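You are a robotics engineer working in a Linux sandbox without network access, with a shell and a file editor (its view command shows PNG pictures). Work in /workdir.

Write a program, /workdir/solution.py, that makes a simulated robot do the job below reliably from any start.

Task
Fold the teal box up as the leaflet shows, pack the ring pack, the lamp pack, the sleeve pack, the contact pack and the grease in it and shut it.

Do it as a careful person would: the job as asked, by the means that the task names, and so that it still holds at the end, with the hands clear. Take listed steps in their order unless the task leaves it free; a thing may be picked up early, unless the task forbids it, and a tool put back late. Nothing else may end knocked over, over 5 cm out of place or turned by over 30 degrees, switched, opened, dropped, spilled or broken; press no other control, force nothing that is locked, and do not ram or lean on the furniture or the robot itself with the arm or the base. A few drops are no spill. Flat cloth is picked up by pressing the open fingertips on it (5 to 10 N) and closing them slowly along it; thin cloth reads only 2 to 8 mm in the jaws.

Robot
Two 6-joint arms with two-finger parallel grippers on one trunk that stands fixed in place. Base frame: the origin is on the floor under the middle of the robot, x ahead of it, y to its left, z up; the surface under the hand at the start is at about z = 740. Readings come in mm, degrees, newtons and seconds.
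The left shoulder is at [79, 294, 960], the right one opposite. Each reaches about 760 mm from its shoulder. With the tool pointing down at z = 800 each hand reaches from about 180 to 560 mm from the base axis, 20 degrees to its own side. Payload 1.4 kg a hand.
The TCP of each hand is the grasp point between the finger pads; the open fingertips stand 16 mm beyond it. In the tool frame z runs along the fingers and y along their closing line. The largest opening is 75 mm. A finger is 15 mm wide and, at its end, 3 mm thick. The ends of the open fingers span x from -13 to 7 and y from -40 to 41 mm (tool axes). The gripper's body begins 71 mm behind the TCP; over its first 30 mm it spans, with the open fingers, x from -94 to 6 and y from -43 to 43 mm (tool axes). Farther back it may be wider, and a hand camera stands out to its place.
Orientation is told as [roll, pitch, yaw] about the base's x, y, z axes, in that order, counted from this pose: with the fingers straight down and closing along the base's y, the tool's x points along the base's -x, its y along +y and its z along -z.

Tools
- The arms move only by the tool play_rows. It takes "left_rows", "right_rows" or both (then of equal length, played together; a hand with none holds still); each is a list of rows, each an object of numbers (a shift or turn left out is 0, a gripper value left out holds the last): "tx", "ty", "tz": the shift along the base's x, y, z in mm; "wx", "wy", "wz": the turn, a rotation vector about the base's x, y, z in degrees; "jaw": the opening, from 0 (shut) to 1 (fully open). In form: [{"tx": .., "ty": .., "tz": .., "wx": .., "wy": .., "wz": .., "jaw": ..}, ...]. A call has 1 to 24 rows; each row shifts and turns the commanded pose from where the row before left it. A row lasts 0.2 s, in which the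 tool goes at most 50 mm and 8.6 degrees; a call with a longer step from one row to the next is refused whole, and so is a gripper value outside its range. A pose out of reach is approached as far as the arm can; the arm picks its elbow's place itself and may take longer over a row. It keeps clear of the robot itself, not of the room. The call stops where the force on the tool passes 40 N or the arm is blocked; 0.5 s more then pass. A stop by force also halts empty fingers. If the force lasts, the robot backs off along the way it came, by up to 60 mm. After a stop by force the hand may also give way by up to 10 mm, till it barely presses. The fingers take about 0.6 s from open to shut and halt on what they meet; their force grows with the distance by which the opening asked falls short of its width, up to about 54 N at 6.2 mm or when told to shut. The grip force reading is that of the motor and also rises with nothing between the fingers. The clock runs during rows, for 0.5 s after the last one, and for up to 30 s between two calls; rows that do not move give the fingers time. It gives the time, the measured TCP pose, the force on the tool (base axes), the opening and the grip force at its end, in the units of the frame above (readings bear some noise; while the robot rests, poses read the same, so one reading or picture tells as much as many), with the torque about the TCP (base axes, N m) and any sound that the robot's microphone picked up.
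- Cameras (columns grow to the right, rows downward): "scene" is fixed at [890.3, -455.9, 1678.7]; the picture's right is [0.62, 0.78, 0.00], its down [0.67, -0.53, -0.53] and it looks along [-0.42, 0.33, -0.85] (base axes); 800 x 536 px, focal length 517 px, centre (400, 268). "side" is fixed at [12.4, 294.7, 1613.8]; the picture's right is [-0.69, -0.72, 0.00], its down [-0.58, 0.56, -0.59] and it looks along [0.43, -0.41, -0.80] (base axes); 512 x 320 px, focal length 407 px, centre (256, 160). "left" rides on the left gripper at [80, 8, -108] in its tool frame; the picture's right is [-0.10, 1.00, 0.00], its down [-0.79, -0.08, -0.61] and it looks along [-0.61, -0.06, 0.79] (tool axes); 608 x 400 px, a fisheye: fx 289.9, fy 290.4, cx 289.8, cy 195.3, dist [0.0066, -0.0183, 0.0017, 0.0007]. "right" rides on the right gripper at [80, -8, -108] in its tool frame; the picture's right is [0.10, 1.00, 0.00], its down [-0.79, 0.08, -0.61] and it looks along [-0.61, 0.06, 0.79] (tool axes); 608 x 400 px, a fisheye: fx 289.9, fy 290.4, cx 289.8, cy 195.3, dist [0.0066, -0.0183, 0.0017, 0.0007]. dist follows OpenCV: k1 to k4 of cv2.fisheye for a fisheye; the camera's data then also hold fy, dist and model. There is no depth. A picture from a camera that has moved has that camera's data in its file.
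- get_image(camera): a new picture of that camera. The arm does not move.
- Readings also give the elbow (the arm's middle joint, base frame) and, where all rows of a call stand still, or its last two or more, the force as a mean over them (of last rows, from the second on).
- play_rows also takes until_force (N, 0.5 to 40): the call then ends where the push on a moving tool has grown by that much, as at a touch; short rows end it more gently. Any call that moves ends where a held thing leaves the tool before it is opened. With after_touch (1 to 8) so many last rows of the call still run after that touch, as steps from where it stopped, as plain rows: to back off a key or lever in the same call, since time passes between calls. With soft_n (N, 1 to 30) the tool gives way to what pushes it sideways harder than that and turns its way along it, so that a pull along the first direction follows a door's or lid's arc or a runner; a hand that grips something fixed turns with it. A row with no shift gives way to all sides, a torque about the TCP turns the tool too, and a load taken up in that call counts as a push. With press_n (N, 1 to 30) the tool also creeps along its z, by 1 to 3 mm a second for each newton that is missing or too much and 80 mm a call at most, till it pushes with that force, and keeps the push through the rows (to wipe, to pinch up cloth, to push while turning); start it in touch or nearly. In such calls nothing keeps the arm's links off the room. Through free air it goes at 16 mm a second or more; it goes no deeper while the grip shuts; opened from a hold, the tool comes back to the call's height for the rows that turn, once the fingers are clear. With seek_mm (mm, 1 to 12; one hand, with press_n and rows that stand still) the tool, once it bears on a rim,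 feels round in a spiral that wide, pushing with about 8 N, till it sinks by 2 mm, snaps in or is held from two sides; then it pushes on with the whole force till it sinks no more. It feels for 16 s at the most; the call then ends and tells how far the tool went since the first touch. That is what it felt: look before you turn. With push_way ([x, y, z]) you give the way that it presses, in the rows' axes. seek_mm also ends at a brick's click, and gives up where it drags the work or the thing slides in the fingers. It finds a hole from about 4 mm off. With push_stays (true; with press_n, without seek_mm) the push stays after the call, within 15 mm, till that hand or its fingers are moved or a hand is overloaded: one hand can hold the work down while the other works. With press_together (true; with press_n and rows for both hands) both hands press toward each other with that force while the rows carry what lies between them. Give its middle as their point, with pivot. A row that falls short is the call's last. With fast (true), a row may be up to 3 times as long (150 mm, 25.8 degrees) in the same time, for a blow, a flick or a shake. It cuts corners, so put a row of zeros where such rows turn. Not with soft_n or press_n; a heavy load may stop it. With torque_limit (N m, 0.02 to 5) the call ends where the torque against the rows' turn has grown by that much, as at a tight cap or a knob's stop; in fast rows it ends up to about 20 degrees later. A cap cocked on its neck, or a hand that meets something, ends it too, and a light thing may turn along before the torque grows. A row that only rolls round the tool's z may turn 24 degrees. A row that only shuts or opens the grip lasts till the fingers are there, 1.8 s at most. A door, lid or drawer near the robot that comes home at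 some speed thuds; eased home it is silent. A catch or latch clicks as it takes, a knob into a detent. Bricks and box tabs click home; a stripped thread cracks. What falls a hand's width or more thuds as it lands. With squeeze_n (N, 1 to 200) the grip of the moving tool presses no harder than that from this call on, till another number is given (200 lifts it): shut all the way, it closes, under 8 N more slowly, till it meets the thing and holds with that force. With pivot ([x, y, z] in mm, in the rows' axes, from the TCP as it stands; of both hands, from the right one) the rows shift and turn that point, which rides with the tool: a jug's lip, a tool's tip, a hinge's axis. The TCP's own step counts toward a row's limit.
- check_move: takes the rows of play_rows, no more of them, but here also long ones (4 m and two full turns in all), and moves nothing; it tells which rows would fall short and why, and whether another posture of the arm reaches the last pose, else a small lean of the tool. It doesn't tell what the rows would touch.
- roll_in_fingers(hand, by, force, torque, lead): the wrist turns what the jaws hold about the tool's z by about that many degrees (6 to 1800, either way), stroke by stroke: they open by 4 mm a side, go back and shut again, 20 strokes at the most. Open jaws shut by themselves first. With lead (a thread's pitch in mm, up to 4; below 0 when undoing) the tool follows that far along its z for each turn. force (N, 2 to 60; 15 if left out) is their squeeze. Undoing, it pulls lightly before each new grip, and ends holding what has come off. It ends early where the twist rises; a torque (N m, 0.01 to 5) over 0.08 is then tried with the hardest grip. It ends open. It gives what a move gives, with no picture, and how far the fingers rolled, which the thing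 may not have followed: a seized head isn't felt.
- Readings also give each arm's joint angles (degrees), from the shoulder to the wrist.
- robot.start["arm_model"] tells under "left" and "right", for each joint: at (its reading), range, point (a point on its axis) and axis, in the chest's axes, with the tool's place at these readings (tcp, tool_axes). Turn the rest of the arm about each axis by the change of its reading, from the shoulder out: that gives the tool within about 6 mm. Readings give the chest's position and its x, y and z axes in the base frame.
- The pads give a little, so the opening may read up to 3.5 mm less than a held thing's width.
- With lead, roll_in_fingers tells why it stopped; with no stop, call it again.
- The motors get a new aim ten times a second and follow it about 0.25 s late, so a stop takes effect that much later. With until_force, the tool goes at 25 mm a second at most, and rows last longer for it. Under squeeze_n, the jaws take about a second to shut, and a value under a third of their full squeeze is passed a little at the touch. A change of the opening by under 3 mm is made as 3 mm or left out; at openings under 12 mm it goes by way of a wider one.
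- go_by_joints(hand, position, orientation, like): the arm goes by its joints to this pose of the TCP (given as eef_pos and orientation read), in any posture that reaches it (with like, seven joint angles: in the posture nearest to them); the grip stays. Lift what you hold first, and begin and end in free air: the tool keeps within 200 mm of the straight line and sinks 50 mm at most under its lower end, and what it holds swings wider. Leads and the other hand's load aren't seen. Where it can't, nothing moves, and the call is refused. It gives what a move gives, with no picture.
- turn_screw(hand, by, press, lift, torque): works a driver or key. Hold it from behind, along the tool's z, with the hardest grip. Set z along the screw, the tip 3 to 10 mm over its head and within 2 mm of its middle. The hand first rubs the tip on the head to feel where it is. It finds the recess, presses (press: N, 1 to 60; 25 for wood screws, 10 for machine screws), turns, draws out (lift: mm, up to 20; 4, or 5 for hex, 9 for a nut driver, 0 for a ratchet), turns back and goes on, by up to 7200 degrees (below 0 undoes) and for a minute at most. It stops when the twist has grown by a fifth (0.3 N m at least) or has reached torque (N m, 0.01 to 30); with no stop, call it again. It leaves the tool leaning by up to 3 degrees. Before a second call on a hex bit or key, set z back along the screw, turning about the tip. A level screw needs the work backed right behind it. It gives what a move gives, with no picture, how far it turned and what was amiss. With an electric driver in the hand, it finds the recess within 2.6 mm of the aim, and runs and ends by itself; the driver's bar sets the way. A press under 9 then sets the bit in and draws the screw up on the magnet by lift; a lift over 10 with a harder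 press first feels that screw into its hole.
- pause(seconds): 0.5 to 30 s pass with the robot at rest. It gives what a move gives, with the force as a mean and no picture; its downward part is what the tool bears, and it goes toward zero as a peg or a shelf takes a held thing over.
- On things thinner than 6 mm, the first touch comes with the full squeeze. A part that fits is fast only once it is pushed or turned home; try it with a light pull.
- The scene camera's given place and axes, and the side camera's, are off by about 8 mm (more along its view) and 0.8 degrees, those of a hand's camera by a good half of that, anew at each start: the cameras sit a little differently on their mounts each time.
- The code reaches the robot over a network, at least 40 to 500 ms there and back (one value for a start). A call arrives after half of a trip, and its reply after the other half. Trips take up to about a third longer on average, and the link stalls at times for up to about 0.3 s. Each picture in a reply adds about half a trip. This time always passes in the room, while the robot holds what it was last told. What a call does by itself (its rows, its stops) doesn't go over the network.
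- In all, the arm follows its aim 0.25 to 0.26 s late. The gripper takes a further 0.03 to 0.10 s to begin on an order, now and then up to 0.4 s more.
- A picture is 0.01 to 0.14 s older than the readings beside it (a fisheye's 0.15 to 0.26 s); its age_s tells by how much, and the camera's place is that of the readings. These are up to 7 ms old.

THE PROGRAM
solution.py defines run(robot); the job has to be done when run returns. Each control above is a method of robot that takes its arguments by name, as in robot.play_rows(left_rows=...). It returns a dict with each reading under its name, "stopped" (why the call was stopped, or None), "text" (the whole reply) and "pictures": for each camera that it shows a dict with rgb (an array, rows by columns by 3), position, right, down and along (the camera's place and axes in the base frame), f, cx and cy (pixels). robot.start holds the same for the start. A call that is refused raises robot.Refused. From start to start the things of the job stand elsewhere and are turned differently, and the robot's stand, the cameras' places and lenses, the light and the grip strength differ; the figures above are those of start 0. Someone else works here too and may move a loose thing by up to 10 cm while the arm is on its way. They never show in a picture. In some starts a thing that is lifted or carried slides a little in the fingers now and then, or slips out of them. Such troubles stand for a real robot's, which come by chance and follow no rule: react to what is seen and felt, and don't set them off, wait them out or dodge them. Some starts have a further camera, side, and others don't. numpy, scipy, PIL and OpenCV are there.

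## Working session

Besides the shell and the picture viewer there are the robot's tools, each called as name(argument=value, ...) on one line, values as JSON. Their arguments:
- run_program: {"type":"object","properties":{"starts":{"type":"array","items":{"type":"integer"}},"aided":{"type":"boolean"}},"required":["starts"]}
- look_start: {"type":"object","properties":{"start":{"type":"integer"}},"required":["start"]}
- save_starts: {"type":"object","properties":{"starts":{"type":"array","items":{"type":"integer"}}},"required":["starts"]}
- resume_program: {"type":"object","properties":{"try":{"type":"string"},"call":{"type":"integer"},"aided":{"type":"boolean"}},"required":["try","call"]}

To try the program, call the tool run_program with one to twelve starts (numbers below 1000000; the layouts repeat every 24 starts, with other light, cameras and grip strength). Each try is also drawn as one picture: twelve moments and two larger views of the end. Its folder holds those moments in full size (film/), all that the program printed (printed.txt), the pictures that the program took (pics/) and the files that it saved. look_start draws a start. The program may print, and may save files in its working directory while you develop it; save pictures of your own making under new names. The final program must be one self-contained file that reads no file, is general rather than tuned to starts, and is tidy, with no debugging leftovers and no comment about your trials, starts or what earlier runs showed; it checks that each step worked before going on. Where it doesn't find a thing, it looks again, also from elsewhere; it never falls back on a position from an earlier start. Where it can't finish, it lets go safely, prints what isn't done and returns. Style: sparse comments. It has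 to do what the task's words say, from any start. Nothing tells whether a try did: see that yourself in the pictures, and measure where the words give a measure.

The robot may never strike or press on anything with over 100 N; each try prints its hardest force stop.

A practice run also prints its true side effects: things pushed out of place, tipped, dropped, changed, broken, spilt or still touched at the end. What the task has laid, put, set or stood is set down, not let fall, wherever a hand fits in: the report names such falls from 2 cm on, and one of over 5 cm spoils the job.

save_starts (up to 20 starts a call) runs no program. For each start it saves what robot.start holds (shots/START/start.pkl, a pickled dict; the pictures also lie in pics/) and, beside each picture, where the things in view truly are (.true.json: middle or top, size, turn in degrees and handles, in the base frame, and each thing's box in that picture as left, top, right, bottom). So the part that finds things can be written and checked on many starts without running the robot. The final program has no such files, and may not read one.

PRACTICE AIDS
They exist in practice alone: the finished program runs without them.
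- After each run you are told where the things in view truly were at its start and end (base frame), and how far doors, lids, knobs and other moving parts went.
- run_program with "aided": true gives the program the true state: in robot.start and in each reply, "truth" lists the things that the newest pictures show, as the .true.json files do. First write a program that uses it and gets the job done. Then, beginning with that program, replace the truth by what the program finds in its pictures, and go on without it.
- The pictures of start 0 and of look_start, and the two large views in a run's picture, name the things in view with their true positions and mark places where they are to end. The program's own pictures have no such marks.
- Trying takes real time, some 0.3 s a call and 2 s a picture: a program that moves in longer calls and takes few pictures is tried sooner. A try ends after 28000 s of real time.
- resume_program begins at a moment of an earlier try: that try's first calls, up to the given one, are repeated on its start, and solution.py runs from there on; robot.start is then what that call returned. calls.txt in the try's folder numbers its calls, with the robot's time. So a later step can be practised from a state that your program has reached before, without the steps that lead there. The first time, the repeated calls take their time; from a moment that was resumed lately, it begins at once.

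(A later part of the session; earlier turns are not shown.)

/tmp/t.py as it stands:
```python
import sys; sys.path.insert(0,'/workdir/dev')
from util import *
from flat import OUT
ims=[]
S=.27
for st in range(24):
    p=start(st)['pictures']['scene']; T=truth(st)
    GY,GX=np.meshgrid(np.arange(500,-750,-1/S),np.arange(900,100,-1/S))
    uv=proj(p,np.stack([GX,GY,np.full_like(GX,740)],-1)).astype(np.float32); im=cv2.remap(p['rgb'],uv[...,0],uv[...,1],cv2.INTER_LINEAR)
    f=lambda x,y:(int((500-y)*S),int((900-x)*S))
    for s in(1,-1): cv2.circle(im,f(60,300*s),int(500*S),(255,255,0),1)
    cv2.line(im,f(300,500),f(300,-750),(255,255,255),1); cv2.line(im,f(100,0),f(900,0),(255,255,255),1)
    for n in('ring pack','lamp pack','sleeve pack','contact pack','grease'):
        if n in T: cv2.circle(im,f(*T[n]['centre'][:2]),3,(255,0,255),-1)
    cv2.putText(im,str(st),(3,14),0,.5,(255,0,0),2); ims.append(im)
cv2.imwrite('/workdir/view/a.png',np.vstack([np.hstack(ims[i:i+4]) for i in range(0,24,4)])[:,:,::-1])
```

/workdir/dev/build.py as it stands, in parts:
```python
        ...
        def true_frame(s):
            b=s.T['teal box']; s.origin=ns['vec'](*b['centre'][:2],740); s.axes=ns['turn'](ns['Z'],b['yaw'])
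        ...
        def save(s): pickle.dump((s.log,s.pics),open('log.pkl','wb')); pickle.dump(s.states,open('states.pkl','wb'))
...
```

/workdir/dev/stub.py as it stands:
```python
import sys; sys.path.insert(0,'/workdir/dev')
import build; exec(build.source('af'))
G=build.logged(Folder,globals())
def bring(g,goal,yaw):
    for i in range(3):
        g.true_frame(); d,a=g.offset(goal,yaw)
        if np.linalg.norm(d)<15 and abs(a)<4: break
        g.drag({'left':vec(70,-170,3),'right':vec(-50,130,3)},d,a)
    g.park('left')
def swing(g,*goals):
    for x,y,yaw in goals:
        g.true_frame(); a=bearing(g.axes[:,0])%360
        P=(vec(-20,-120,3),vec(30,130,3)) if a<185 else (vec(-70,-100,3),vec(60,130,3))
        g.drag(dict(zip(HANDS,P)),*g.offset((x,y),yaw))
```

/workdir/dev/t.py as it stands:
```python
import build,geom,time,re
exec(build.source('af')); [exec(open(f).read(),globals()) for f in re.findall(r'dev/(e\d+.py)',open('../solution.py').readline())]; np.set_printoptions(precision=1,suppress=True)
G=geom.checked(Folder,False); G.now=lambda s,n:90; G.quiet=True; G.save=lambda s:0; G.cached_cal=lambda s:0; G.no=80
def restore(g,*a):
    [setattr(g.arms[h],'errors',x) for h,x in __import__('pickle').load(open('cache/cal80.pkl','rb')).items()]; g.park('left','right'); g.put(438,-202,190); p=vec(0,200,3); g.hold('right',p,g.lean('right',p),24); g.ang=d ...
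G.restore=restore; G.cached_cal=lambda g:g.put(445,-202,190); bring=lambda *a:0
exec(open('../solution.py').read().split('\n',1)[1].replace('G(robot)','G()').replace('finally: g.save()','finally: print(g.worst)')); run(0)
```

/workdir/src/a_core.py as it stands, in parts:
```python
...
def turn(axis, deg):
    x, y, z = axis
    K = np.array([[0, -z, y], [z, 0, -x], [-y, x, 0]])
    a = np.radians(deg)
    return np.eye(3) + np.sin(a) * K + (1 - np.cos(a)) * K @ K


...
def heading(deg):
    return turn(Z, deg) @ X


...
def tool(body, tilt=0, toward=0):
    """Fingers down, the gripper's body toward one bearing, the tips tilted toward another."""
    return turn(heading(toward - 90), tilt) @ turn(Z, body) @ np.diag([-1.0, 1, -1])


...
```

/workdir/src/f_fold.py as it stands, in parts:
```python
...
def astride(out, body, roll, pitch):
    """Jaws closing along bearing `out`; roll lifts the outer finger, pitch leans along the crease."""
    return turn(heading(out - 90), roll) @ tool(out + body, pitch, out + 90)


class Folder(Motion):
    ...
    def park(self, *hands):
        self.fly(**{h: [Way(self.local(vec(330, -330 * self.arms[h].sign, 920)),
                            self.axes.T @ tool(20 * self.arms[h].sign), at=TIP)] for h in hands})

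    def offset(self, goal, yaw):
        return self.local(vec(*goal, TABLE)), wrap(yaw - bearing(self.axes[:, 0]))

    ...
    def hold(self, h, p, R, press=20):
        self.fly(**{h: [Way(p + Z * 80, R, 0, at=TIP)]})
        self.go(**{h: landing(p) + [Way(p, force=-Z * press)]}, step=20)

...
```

View /workdir/view/a.png

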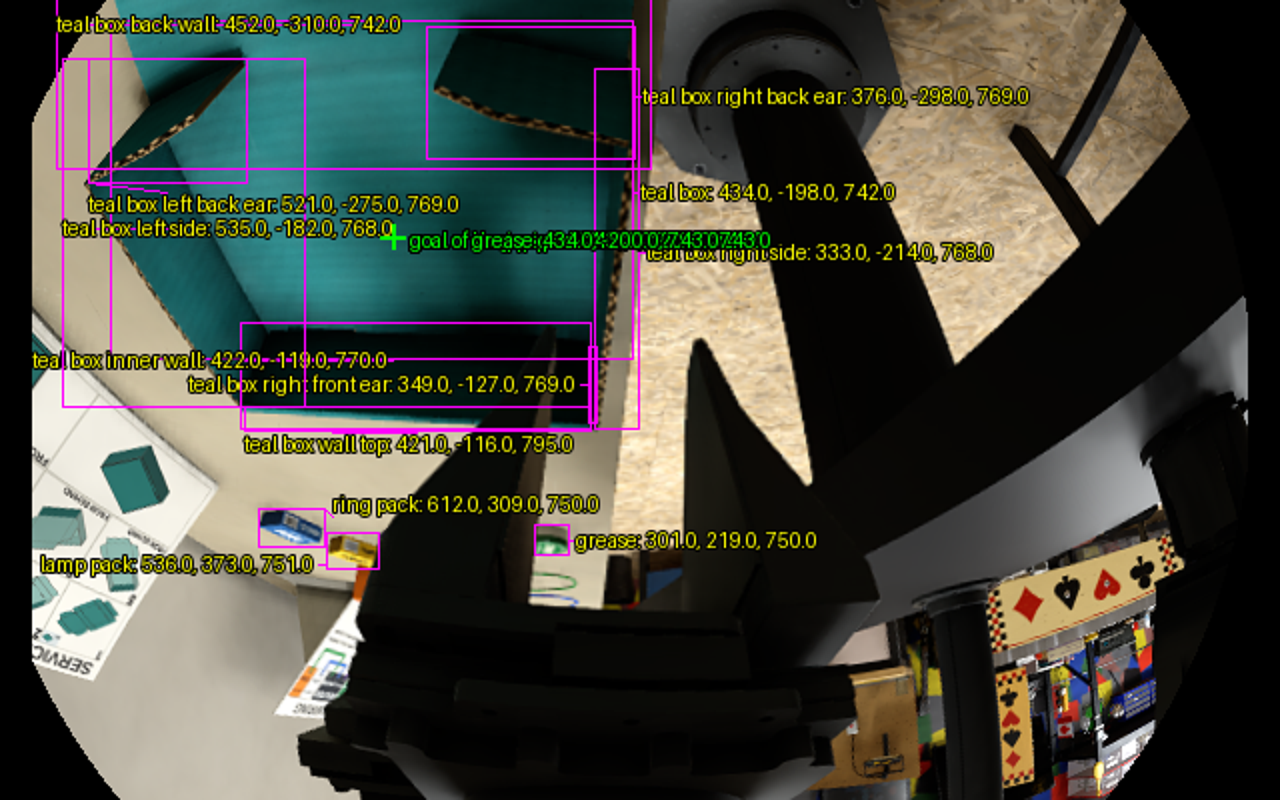

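```bash
cd /workdir/dev
cat > e3.py <<'E'
def attitude(roll,nose):
    T=turn(Y,roll)@turn(X,nose); O=vec(103*np.sign(roll),-88,0); return T,O-T@O
def put(att,w):
    T,t=attitude(*att); return Way(t+T@w.point,T@w.R,w.jaw,w.force,w.at)
FL={'near':(vec(97.1,240,1.5),0),'far':(vec(-97.1,240,1.5),180),'flap':(vec(0,303,1.5),90)}
def face(name,a,body,jaw=None,back=0,r=22,pitch=0,sag=0):
    O,out=FL[name]; u=heading(out)*np.cos(np.radians(a))+Z*np.sin(np.radians(a))
    return Way(O+u*(r+back)-Z*sag,astride(out,body,a-90,pitch),jaw,at=TIP)
def grip_front(x=-30,pitch=-15): return Way(vec(x,-83.3,26),astride(270,-90,0,pitch),at=TIP)
def take_front(g,w):
    g.fly(left=[Way(w.point-w.R[:,2]*75,w.R,44,at=TIP)]); g.go(left=[w],step=20); g.go(left=[Way(jaw=0)]*5,squeeze_n=200)
def slide(g,w,goal,yaw):
    d,a=g.offset(goal,yaw)
    g.go(left=[Way(turn(Z,a*k)@w.point+d*k,turn(Z,a*k)@w.R) for k in np.linspace(0,1,6)[1:]]+[Way(),Way(jaw=40),Way(),Way()],step=25)
    if g.quiet: g.put(*goal,yaw)
    g.true_frame()
def bend(g,grip,name,att,first,last,body,end=None,sag=10):
    end=end or att; mix=lambda k:tuple(np.array(att)*(1-k)+np.array(end)*k)
    O,out=FL[name]; w=put(att,face(name,0,body,sag=sag,r=30)); R=put(att,face(name,first,body)).R
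    g.go(left=[put((att[0]*k,att[1]*k),grip) for k in (.25,.5,.75,1)],step=20)
    g.fly(right=[Way(w.point-R[:,2]*70,R,64,at=TIP)])
    g.go(right=[Way(w.point-R[:,2]*30),Way(w.point)],step=20)
    g.go(right=[Way(jaw=0)]*2+[put(att,face(name,first,body,sag=sag))]*4,squeeze_n=200)
    ks=np.linspace(0,1,int((last-first)/7)+1)[1:]
    g.go(right=[put(mix(k),face(name,first+(last-first)*k,body,sag=sag*(1-k))) for k in ks],left=[put(mix(k),grip) for k in ks])
    rest=.56*last; ks=np.linspace(0,1,int((last-rest)/7)+2)[1:]
    g.go(right=[put(end,face(name,last+(rest-last)*k,body)) for k in ks]+[Way(jaw=30)]*3+[put(end,face(name,rest,body,30,60))])
    g.go(left=[put((end[0]*k,end[1]*k),grip) for k in (.6,.3,0)],step=20)
def lay(g,name,R,start=60,r=30,press=9):
    O,out=FL[name]; e=heading(out); W=[]
    for a in list(range(start,166,15))+[174]:
        c,s=np.cos(np.radians(a)),np.sin(np.radians(a)); u=e*c+Z*s; n=Z*c-e*s
        W.append(Way(O+u*r-n*(1.5+3.5*s),force=n*np.interp(a,(start,110,174),(1,3.5,5))))
    p=O+e*50+Z*20
    g.fly(right=[Way(p+Z*60,R,0,at=TIP)])
    g.go(right=[Way(p)]+W,step=15)
    g.go(right=[Way(force=-Z*press)]*20)
    g.go(right=[Way(),Way(O+Z*33-e*15),Way(O+Z*45+e*20),Way(O+Z*90+e*20)],step=20)
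E
cat > ../solution.py <<'E'
exec(open('/workdir/dev/stub.py').read()); exec(open('/workdir/dev/e1.py').read()); exec(open('/workdir/dev/e2.py').read()); exec(open('/workdir/dev/e3.py').read())
def run(robot):
    g=G(robot); g.restore('049_start80',95); g.ang=dict(R=90,L=90,RBe=80,LBe=80,RFe=90,LFe=90,F=90,T=90,I=90)
    try:
        g.true_frame(); g.park('left')
        p=vec(30,-83,57); g.hold('right',p,tool(180,5,190),15)
        for f in (28,36): g.go(right=[Way(force=-Z*f)]*5,step=10)
        g.go(right=[Way(),Way(p+Z*60),Way(vec(0,150,150))])
        w=grip_front(30,-26); take_front(g,w); slide(g,w,(455,-100),188)
        w=grip_front(); g.go(left=[w]); g.go(left=[Way(jaw=0)]*5)
        bend(g,w,'near',(-15,7),35,112,90,(0,3))
        bend(g,w,'flap',(0,13),38,135,90,(0,3))
        bend(g,w,'far',(50,3),38,140,90,(1,1),sag=6)
    except Trouble as e: print(e)
    finally: g.save()
E
sed -i 's/G.quiet=True;/G.quiet=True; geom.ALL=True;/' t.py; python3 t.py
```

```text
go  t=18 room 24 gap 999 body 12 rT
take_front  t=24 room 6 gap 109 body 116 lR
go  t=26 room 6 gap 101 body 49 lR
go  t=28 room 6 gap 101 body 49 lR
go  t=32 room 6 gap 999 body 59 lT
go  t=34 room 6 gap 999 body 59 lT
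go  t=35 room -2 gap 999 body 74 lT
bend  t=39 room -10 gap 999 body 187 rtable
go  t=40 room 1 gap 999 body 134 rtable
go  t=46 room -2 gap 999 body 59 lT
go  t=51 room 6 gap 999 body 59 lT
bend  t=56 room -20 gap 999 body 162 rtable
go  t=58 room -16 gap 999 body 122 rtable
go  t=60 room -13 gap 999 body 122 rtable
go  t=63 room -9 gap 130 body 59 lT
go  t=67 room 6 gap 999 body 86 rtable
go  t=68 room 6 gap 999 body 59 lT
bend  t=74 room -16 gap 999 body 195 rtable
go  t=76 room -1 gap 999 body 224 rLBe
go  t=78 room 8 gap 999 body 223 rRBe
go  t=85 room -4 gap 146 body 70 rRBe
go  t=87 room 6 gap 142 body 59 lT
[np.float64(-19.525709375465993), np.float64(101.0756168136355), np.float64(11.578216075261196)]
```

```bash
cd /workdir; ls; ls dev src; cat solution.py
```

```text
dev
geo.py
pics
runs
shots
solution.py
src
start0
view
dev:
__pycache__
aik.py
brief.py
build.py
cache
cal.pkl
cal.py
cal2.py
cal3.py
cal4.py
calib.py
clash.py
e1.py
e2.py
e3.py
ev.py
exp.py
flat.py
geom.py
kin.py
mont.py
reach.py
rect.npy
rect.py
rig.py
rig2.py
scan.py
stiff.py
stub.py
t.py
t2.py
t3.py
t4.py
top.py
util.py

src:
a_core.py
f_fold.py
exec(open('/workdir/dev/stub.py').read()); exec(open('/workdir/dev/e1.py').read()); exec(open('/workdir/dev/e2.py').read()); exec(open('/workdir/dev/e3.py').read())
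def run(robot):
    g=G(robot); g.restore('049_start80',95); g.ang=dict(R=90,L=90,RBe=80,LBe=80,RFe=90,LFe=90,F=90,T=90,I=90)
    try:
        g.true_frame(); g.park('left')
        p=vec(30,-83,57); g.hold('right',p,tool(180,5,190),15)
        for f in (28,36): g.go(right=[Way(force=-Z*f)]*5,step=10)
        g.go(right=[Way(),Way(p+Z*60),Way(vec(0,150,150))])
        w=grip_front(30,-26); take_front(g,w); slide(g,w,(455,-100),188)
        w=grip_front(); g.go(left=[w]); g.go(left=[Way(jaw=0)]*5)
        bend(g,w,'near',(-15,7),35,112,90,(0,3))
        bend(g,w,'flap',(0,13),38,135,90,(0,3))
        bend(g,w,'far',(50,3),38,140,90,(1,1),sag=6)
    except Trouble as e: print(e)
    finally: g.save()
```

```bash
cd /workdir; cat src/a_core.py src/f_fold.py
```

```text
import cv2
import numpy as np
from scipy import ndimage
from scipy.optimize import least_squares
from scipy.spatial.transform import Rotation

TABLE = 740.0
X, Y, Z = np.eye(3)
HANDS = ("left", "right")


class Trouble(Exception):
    """A step did not work."""


# ---------------------------------------------------------------- geometry

def vec(*a):
    return np.array(a, float)


def unit(v):
    return v / (np.linalg.norm(v) + 1e-12)


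def turn(axis, deg):
    x, y, z = axis
    K = np.array([[0, -z, y], [z, 0, -x], [-y, x, 0]])
    a = np.radians(deg)
    return np.eye(3) + np.sin(a) * K + (1 - np.cos(a)) * K @ K


def rotvec(v):
    return turn(unit(v), np.linalg.norm(v))


def logrot(R):
    return Rotation.from_matrix(R).as_rotvec(degrees=True)


def heading(deg):
    return turn(Z, deg) @ X


def bearing(v):
    return np.degrees(np.arctan2(v[1], v[0]))


def wrap(deg):
    return (deg + 180) % 360 - 180


def tool(body, tilt=0, toward=0):
    """Fingers down, the gripper's body toward one bearing, the tips tilted toward another."""
    return turn(heading(toward - 90), tilt) @ turn(Z, body) @ np.diag([-1.0, 1, -1])


# ---------------------------------------------------------------- arms

TIP = vec(0, 0, 16)
STIFFNESS = vec(80, 80, 80, 10, 10, 10)   # N m / rad
BENDING = vec(0, .07, .08, .4, .45, 0)    # degrees / N m that the readings miss
MOST_GIVE = 100.0                         # mm; much more counts as a blocked arm
REST = vec(0, 0, 90, 0, 90, 0)


class Arm:
    """Kinematics of one arm. errors: joint offsets, shift, camera shift, camera turn."""

    def __init__(self, name):
        self.name = name
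        self.sign = s = 1 if name == "right" else -1
        self.base = vec(60, -300 * s, 960)
        self.points = self.base + [[0, 0, 0], [20, 0, 0], [20, 0, 264], [265, 0, 324], [339, 0, 324], [339, 0, 324]]
        self.axes = np.array([Z * s, Y, Y, Y, -Z * s, X * s])
        self.errors = np.zeros(15)
        self.views = []
        self.q = self.aim = None
        self.lag = np.zeros(6)

    def chain(self, q):
        R, t, P, A = np.eye(3), np.zeros(3), [], []
        for point, axis, angle in zip(self.points, self.axes, q - REST):
            P.append(R @ point + t)
            A.append(R @ axis)
            R = R @ turn(axis, angle)
            t = P[-1] - R @ point
        return R @ (self.base + [505.3, 0, 280]) + t, R @ turn(Y, 90), np.array(P), np.array(A)

    def fk(self, q):
        return self.chain(q)[:2]

    def ik(self, p, R):
        """Joint angles, and the room that is left to the nearest limit."""
        x, _, z = R.T
        wrist = p - 166.3 * z - 44 * x
        out = heading(bearing(wrist - self.base))
        pitch = np.arctan2(-z[2], z @ out)
        up = out * np.sin(pitch) + Z * np.cos(pitch)
        J = wrist - self.base - 74 * (out * np.cos(pitch) - Z * np.sin(pitch)) - 20 * out
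        span = np.linalg.norm(J)
        a, b, d = 264, 252.2, min(span, 515)
        q2 = 90 - np.degrees(np.arctan2(J[2], J @ out) + np.arccos((a * a + d * d - b * b) / (2 * a * d)))
        q3 = 193.76 - np.degrees(np.arccos((a * a + b * b - d * d) / (2 * a * b)))
        q4 = np.degrees(pitch) - q2 - q3 + 90
        side = self.sign * np.degrees(np.arcsin(z @ np.cross(Z, out)))
        q6 = self.sign * np.degrees(np.arctan2(x @ np.cross(up, z), -x @ up))
        room = min((510 - span) / 2, 88 - abs(q4), 75 - abs(side), 118 - abs(q6), 165 - q3,
                   (p[0] + R[0] @ [80, 0, -108] - 190) / 3, (p[0] + R[0] @ [-94, 0, -90] - 165) / 3,
                   (wrist[0] - 180) / 3, (J[0] + 20 * out[0] - 132) / 2)
        return vec(self.sign * bearing(out), q2, q3, q4, 90 - side, q6), room

    def sag(self, q):
        p, R, P, A = self.chain(q)
        loads = ((P[1:3].mean(0), 1.2, 1), (P[2:4].mean(0), 1.0, 2), (P[4], .5, 3), (p + R @ [-44, 0, -110], 1.0, 5))
        torque = sum(np.cross(at - P, -9.81e-3 * kg * Z) * (np.arange(6) <= last)[:, None] for at, kg, last in loads)
        return BENDING * (torque * A).sum(1)

    def shift(self, errors):
        q = vec(0, 20, 90, 70, 90, 0)
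        return errors[6:9] + self.fk(q)[0] - self.fk(q + np.r_[0, 0, 0, errors[3:6]])[0]

    def true_pose(self, q):
        p, R = self.fk(q + self.errors[:6] + self.sag(q))
        return p + self.shift(self.errors), R

    def command(self, point, R, at=TIP, force=None):
        """Joint aim that puts the tool's point `at` on `point` while it pushes with `force`."""
        q = self.ik(point - R @ at - self.shift(self.errors), R)[0] - self.errors[:6]
        q = q - self.sag(q) + self.lag
        if force is not None:
            p, R, P, A = self.chain(q)
            give = np.degrees(np.cross(A, p + R @ at - P) @ force / 1000 / STIFFNESS)
            q = q + give * min(1, MOST_GIVE / (np.linalg.norm(self.fk(q + give)[0] - p) + 1e-9))
        return q


class Way:
    """A waypoint: where the tool's point `at` goes, its axes, the opening in mm and the push."""

    def __init__(self, point=None, R=None, jaw=None, force=None, at=None):
        self.point, self.R, self.jaw, self.force, self.at = point, R, jaw, force, at


class Motion:
    """Moves the hands along waypoints that are given in a frame on the table."""

    def __init__(self, robot):
        self.robot = robot
        self.arms = {h: Arm(h) for h in HANDS}
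        self.origin, self.axes = vec(0, 0, TABLE), np.eye(3)
        self.read = {}
        self.take(robot.start)
        self.want = {}
        for h in HANDS:
            self.resync(h)

    def take(self, reply):
        self.read.update(reply)
        for h, arm in self.arms.items():
            if h + "_eef_pos" in reply:
                R = Rotation.from_euler("xyz", reply[h + "_orientation"], degrees=True).as_matrix() @ tool(0)
                arm.q = arm.ik(vec(*reply[h + "_eef_pos"]), R)[0]
        return reply

    def call(self, name, **args):
        return self.take(getattr(self.robot, name)(**args))

    def resync(self, h):
        arm = self.arms[h]
        arm.aim, arm.lag = arm.fk(arm.q), np.zeros(6)
        p, R = arm.true_pose(arm.q)
        self.want[h] = Way(p + R @ TIP, R, at=TIP)

    def trim(self, h):
        """Makes up for what the joints trail by, as long as the hand goes on the same way."""
        arm = self.arms[h]
        arm.lag = np.clip(arm.ik(*arm.aim)[0] - arm.q, -2.5, 2.5)

    def world(self, p):
        return self.origin + self.axes @ p

    def local(self, p):
        return (p - self.origin) @ self.axes

    def tip(self, h, at=TIP):
        p, R = self.arms[h].true_pose(self.arms[h].q)
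        return self.local(p + R @ at)

    def room(self, h, point, R, at=TIP):
        R = self.axes @ R
        return self.arms[h].ik(self.world(point) - R @ at, R)[1]

    def resolve(self, h, way):
        """Fills what the waypoint leaves out from the one before, and gives the joint aim."""
        last = self.want[h]
        at = last.at if way.at is None else way.at
        point = last.point + last.R @ (at - last.at) if way.point is None else self.world(way.point)
        R = last.R if way.R is None else self.axes @ way.R
        force = None if way.force is None else self.axes @ way.force
        self.want[h] = Way(point, R, way.jaw, force, at)
        return self.arms[h].command(point, R, at, force)

    def move(self, step=45, **hands):
        """Straight lines, at most `step` mm a row."""
        paths = {}
        for h in HANDS:
            p, R = self.arms[h].aim
            for way in hands.pop(h, ()):
                p1, R1 = self.arms[h].fk(self.resolve(h, way))
                w = logrot(R1 @ R.T)
                n = int(max(np.linalg.norm(p1 - p) / step, np.linalg.norm(w) / 8)) + 1
                paths.setdefault(h, []).extend(
                    (p + (p1 - p) * k / n, rotvec(w * k / n) @ R, way.jaw) for k in range(1, n + 1))
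                p, R = p1, R1
        return self.play(paths, **hands)

    def fly(self, **hands):
        """Through free air, by the joints."""
        paths = {}
        for h, ways in hands.items():
            arm = self.arms[h]
            q, arm.lag = arm.ik(*arm.aim)[0], np.zeros(6)
            for way in ways:
                q1 = self.resolve(h, way)
                for n in range(1, 80):
                    poses = [arm.fk(q + (q1 - q) * k / n) for k in range(n + 1)]
                    if all(np.linalg.norm(a[0] - b[0]) < 48 and np.trace(a[1] @ b[1].T) > 2.9785
                           for a, b in zip(poses, poses[1:])):
                        break
                paths.setdefault(h, []).extend((*pose, way.jaw) for pose in poses[1:])
                q = q1
        return self.play(paths)

    def play(self, paths, **options):
        for first in range(0, max(map(len, paths.values())), 24):
            parts = {h: path[first:first + 24] for h, path in paths.items() if len(path) > first}
            args = {}
            for h, part in parts.items():
                arm, rows = self.arms[h], []
                for p, R, jaw in part:
                    step = np.r_[p - arm.aim[0], logrot(R @ arm.aim[1].T)]
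                    rows.append(dict(zip(("tx", "ty", "tz", "wx", "wy", "wz"), np.round(step, 4).tolist())))
                    if jaw is not None:
                        rows[-1]["jaw"] = float(np.clip(jaw / 75, 0, 1))
                    arm.aim = p, R
                args[h + "_rows"] = rows + [{"tx": 0.0}] * (max(map(len, parts.values())) - len(rows))
            reply = self.call("play_rows", **args, **options)
            if reply["stopped"] or "out of reach" in reply["text"]:
                for h in parts:
                    self.resync(h)
                return False
        return True
# ---------------------------------------------------------------- folding

HULL = np.array([(x, y, -71) for x in (-94, 6) for y in (-43, 43)] + [(102, y, z) for y in (-26, 26) for z in (-90, -130)])
SIDES = {1: "right side", -1: "left side"}


def finger(side, jaw):
    return TIP + Y * side * jaw / 2


def landing(p, R=None):
    return [Way(p + Z * 14, R), Way(p + Z * 7), Way(p + Z), Way(p - Z * 4)]


def astride(out, body, roll, pitch):
    """Jaws closing along bearing `out`; roll lifts the outer finger, pitch leans along the crease."""
    return turn(heading(out - 90), roll) @ tool(out + body, pitch, out + 90)


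class Folder(Motion):
    def go(self, **args):
        if not self.move(**args):
            raise Trouble("a move was stopped")

    def radial(self, h, p):
        d = (self.world(p) - self.arms[h].base) @ self.axes
        return bearing(d), np.hypot(d[0], d[1])

    def lean(self, h, p, body=0):
        a, r = self.radial(h, p)
        return tool(a + body, np.clip((r - 350) / 6.5, -8, 42), a)

    def ease(self, h, way):
        """Room of a waypoint to the joints' limits and to the table."""
        arm, R, p = self.arms[h], self.axes @ way.R, self.world(way.point)
        aim = arm.fk(arm.command(p, R, way.at, None if way.force is None else self.axes @ way.force))
        tcp = p - R @ way.at
        return min(arm.ik(*aim)[1], arm.ik(tcp, R)[1] - 3, (HULL @ R[2]).min() + tcp[2] - TABLE - 12)

    def park(self, *hands):
        self.fly(**{h: [Way(self.local(vec(330, -330 * self.arms[h].sign, 920)),
                            self.axes.T @ tool(20 * self.arms[h].sign), at=TIP)] for h in hands})

    def offset(self, goal, yaw):
        return self.local(vec(*goal, TABLE)), wrap(yaw - bearing(self.axes[:, 0]))

    def drag(self, points, shift, spin, press=9, gain=1.25):
        """Slides the flat blank under the fingertips."""
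        n = int(np.linalg.norm(shift) / 20 + abs(spin) / 5) + 2
        self.fly(**{h: [Way(p + Z * 50, self.lean(h, p), 0, at=TIP)] for h, p in points.items()})
        ways = {}
        for h, p in points.items():
            P = [turn(Z, spin * gain * k / n) @ p + shift * gain * k / n for k in range(n + 1)]
            ways[h] = landing(p) + [Way(p, force=-Z * press)]
            ways[h] += [Way(b, self.lean(h, b), force=unit(b - a) * (.4 * press + 1.5) - Z * press) for a, b in zip(P, P[1:])]
            ways[h] += [Way(force=-Z * press), Way(), Way(P[-1] + Z * 25), Way(P[-1] + Z * 70)]
        self.go(**ways)

    def plan_crease(self, h, hinges, out, first, most):
        """The place along the crease, the hand's turn and its lean that leave the arm most room."""
        best = (-np.inf,)
        for hinge in hinges:
            for body in (90, -90):
                def room(pitch, *stages):
                    return min(15, *(self.ease(h, Way(hinge - heading(out) * gap, astride(out, body, roll, pitch), None,
                                                      -Z * press, finger(np.sign(body), jaw)))
                                     for roll, gap, jaw, press in stages)) - .4 * abs(pitch)
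                low = max((room(p, (first, 12, 75, 0), (15, 25, 70, 18)), p) for p in range(-24, 25, 4))
                high = max((min(room(p, (top, 20, 55, 11), (top, 0, 3, 3)), 0) - .1 * abs(p - low[1]) + (top - 58) * .6, p, top)
                           for p in range(-16, 17, 4) for top in (most, most - 8, most - 16))
                best = max(best, (low[0] + high[0], tuple(hinge), body, low[1], high[1], high[2]))
        return best

    def crease(self, h, hinges, out, length, overhang=False, most=58):
        """One pass of folding a flap with one hand. True once the flap has been laid right over.

        One fingertip holds the panel down while the other takes the edge up. A flap that
        already stands steep enough is closed on instead, and turned by its faces."""
        first = -15 if overhang else -8
        _, hinge, body, low, high, top = self.plan_crease(h, hinges, out, first, most)
        u, side = heading(out), np.sign(body)

        def R(roll):
            return astride(out, body, roll, np.interp(roll, (15, top), (low, high)))

        def way(roll, span, jaw, press):
            return Way(pin, R(roll), jaw, -(Z + u * self.push) * press, finger(side, span))

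        p = hinge + u * (length + 9) - Z * (9 if overhang else 1.5)
        self.fly(**{h: [Way(p + Z * 85, R(first), 75, at=finger(-side, 75))]})
        down = [Way(p + Z * 14), Way(p)] if overhang else landing(p)
        self.go(**{h: down + [Way(p - u * k, force=-Z * 3 * (not overhang) - u * 2) for k in (0, 6, 12, 17)]})
        pin = self.tip(h, finger(side, 75)) * [1, 1, 0] + Z * 3
        start = first if overhang else -4
        self.go(**{h: [way(start, 75, 75, 6), way(start, 75, 75, self.N)]}, step=25)
        self.go(**{h: [way(start, 72, 0, self.N)] * 5}, squeeze_n=self.S)
        span = self.read[h + "_opening"]
        if span > 45:
            rolls = np.linspace(start, top, self.rows)[1:]
            self.move(**{h: [way(a, np.interp(a, (start, top), (span, span - 14)), 0, np.interp(a, (15, top), (self.N, 11)))
                             for a in rolls]})
            self.go(**{h: [way(top, w, 75, 3) for w in np.linspace(self.read[h + "_opening"], 75, 4)[1:]]
                       + [Way(pin + Z * 25), Way(pin + Z * 70, R(20))]})
            return False
        pin = self.tip(h) * [1, 1, 0] + Z * 3
        self.go(**{h: [way(0, 0, 0, 3)] * 5}, squeeze_n=30)
        pin = self.tip(h) * [1, 1, 0] + Z * 3
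        self.go(**{h: [way(a, 0, 0, 4) for a in np.linspace(0, top + 4, 10)[1:]]})
        self.go(**{h: [way(a, 0, 0, 2) for a in np.linspace(top, 0, 9)] + [Way(pin, jaw=30), Way(), Way(pin + Z * 90)]})
        return True

    def carry(self, h, grips, goal, yaw):
        """Takes the box by a standing wall and slides it to a new place. grips: (point, bearing of the wall's normal)."""
        shift, spin = self.offset(goal, yaw)

        def track(p, out, body, pitch, n):
            return [Way(turn(Z, spin * k) @ p + shift * k, astride(out + spin * k, body, 0, pitch), at=TIP)
                    for k in np.linspace(0, 1, n)]

        _, p, *posture = max((min(15, *(self.ease(h, w) for w in track(p, out, body, pitch, 3))) - .3 * abs(pitch), tuple(p), out, body, pitch)
                             for p, out in grips for body in (90, -90) for pitch in range(-24, 25, 6))
        ways = track(vec(*p), *posture, int(np.linalg.norm(shift) / 25 + abs(spin) / 5) + 3)
        self.fly(**{h: [Way(ways[0].point + Z * 70, ways[0].R, 50, at=TIP)]})
        self.go(**{h: ways[:1]})
        self.go(**{h: [Way(jaw=0)] * 5}, squeeze_n=40)
        self.go(**{h: ways + [Way(), Way(), Way(jaw=35), Way(), Way(), Way(ways[-1].point + Z * 80)]})

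    def hold(self, h, p, R, press=20):
        self.fly(**{h: [Way(p + Z * 80, R, 0, at=TIP)]})
        self.go(**{h: landing(p) + [Way(p, force=-Z * press)]}, step=20)

    def stroke(self, hinge, out, length, start, end, body, pitch, preload=5.5):
        """Waypoints for the pad of one open finger that takes a flap's edge up and lays the flap over."""
        u, at = heading(out), finger(-np.sign(body), 75)
        R = astride(out, body, -5, pitch)
        ways = []
        for a in np.arange(start, end + 1, 5.0):
            c, s = np.cos(np.radians(a)), np.sin(np.radians(a))
            if a <= 85:
                z = np.clip(length * (s - np.sin(np.radians(start))), 0, 29)
                p, force = u * (length * c + 1.5 * s) + Z * z, -u * preload + Z * np.interp(a, (0, 15, 45, 70), (0, 1.5, 1, 0))
            else:
                normal = Z * c - u * s
                p, force = (u * c + Z * s) * 28 - normal * 1.5, normal * 5
            ways.append(Way(hinge + p - Z * 1.5 * (a <= 85), R, 75, force, at))
        return ways
```

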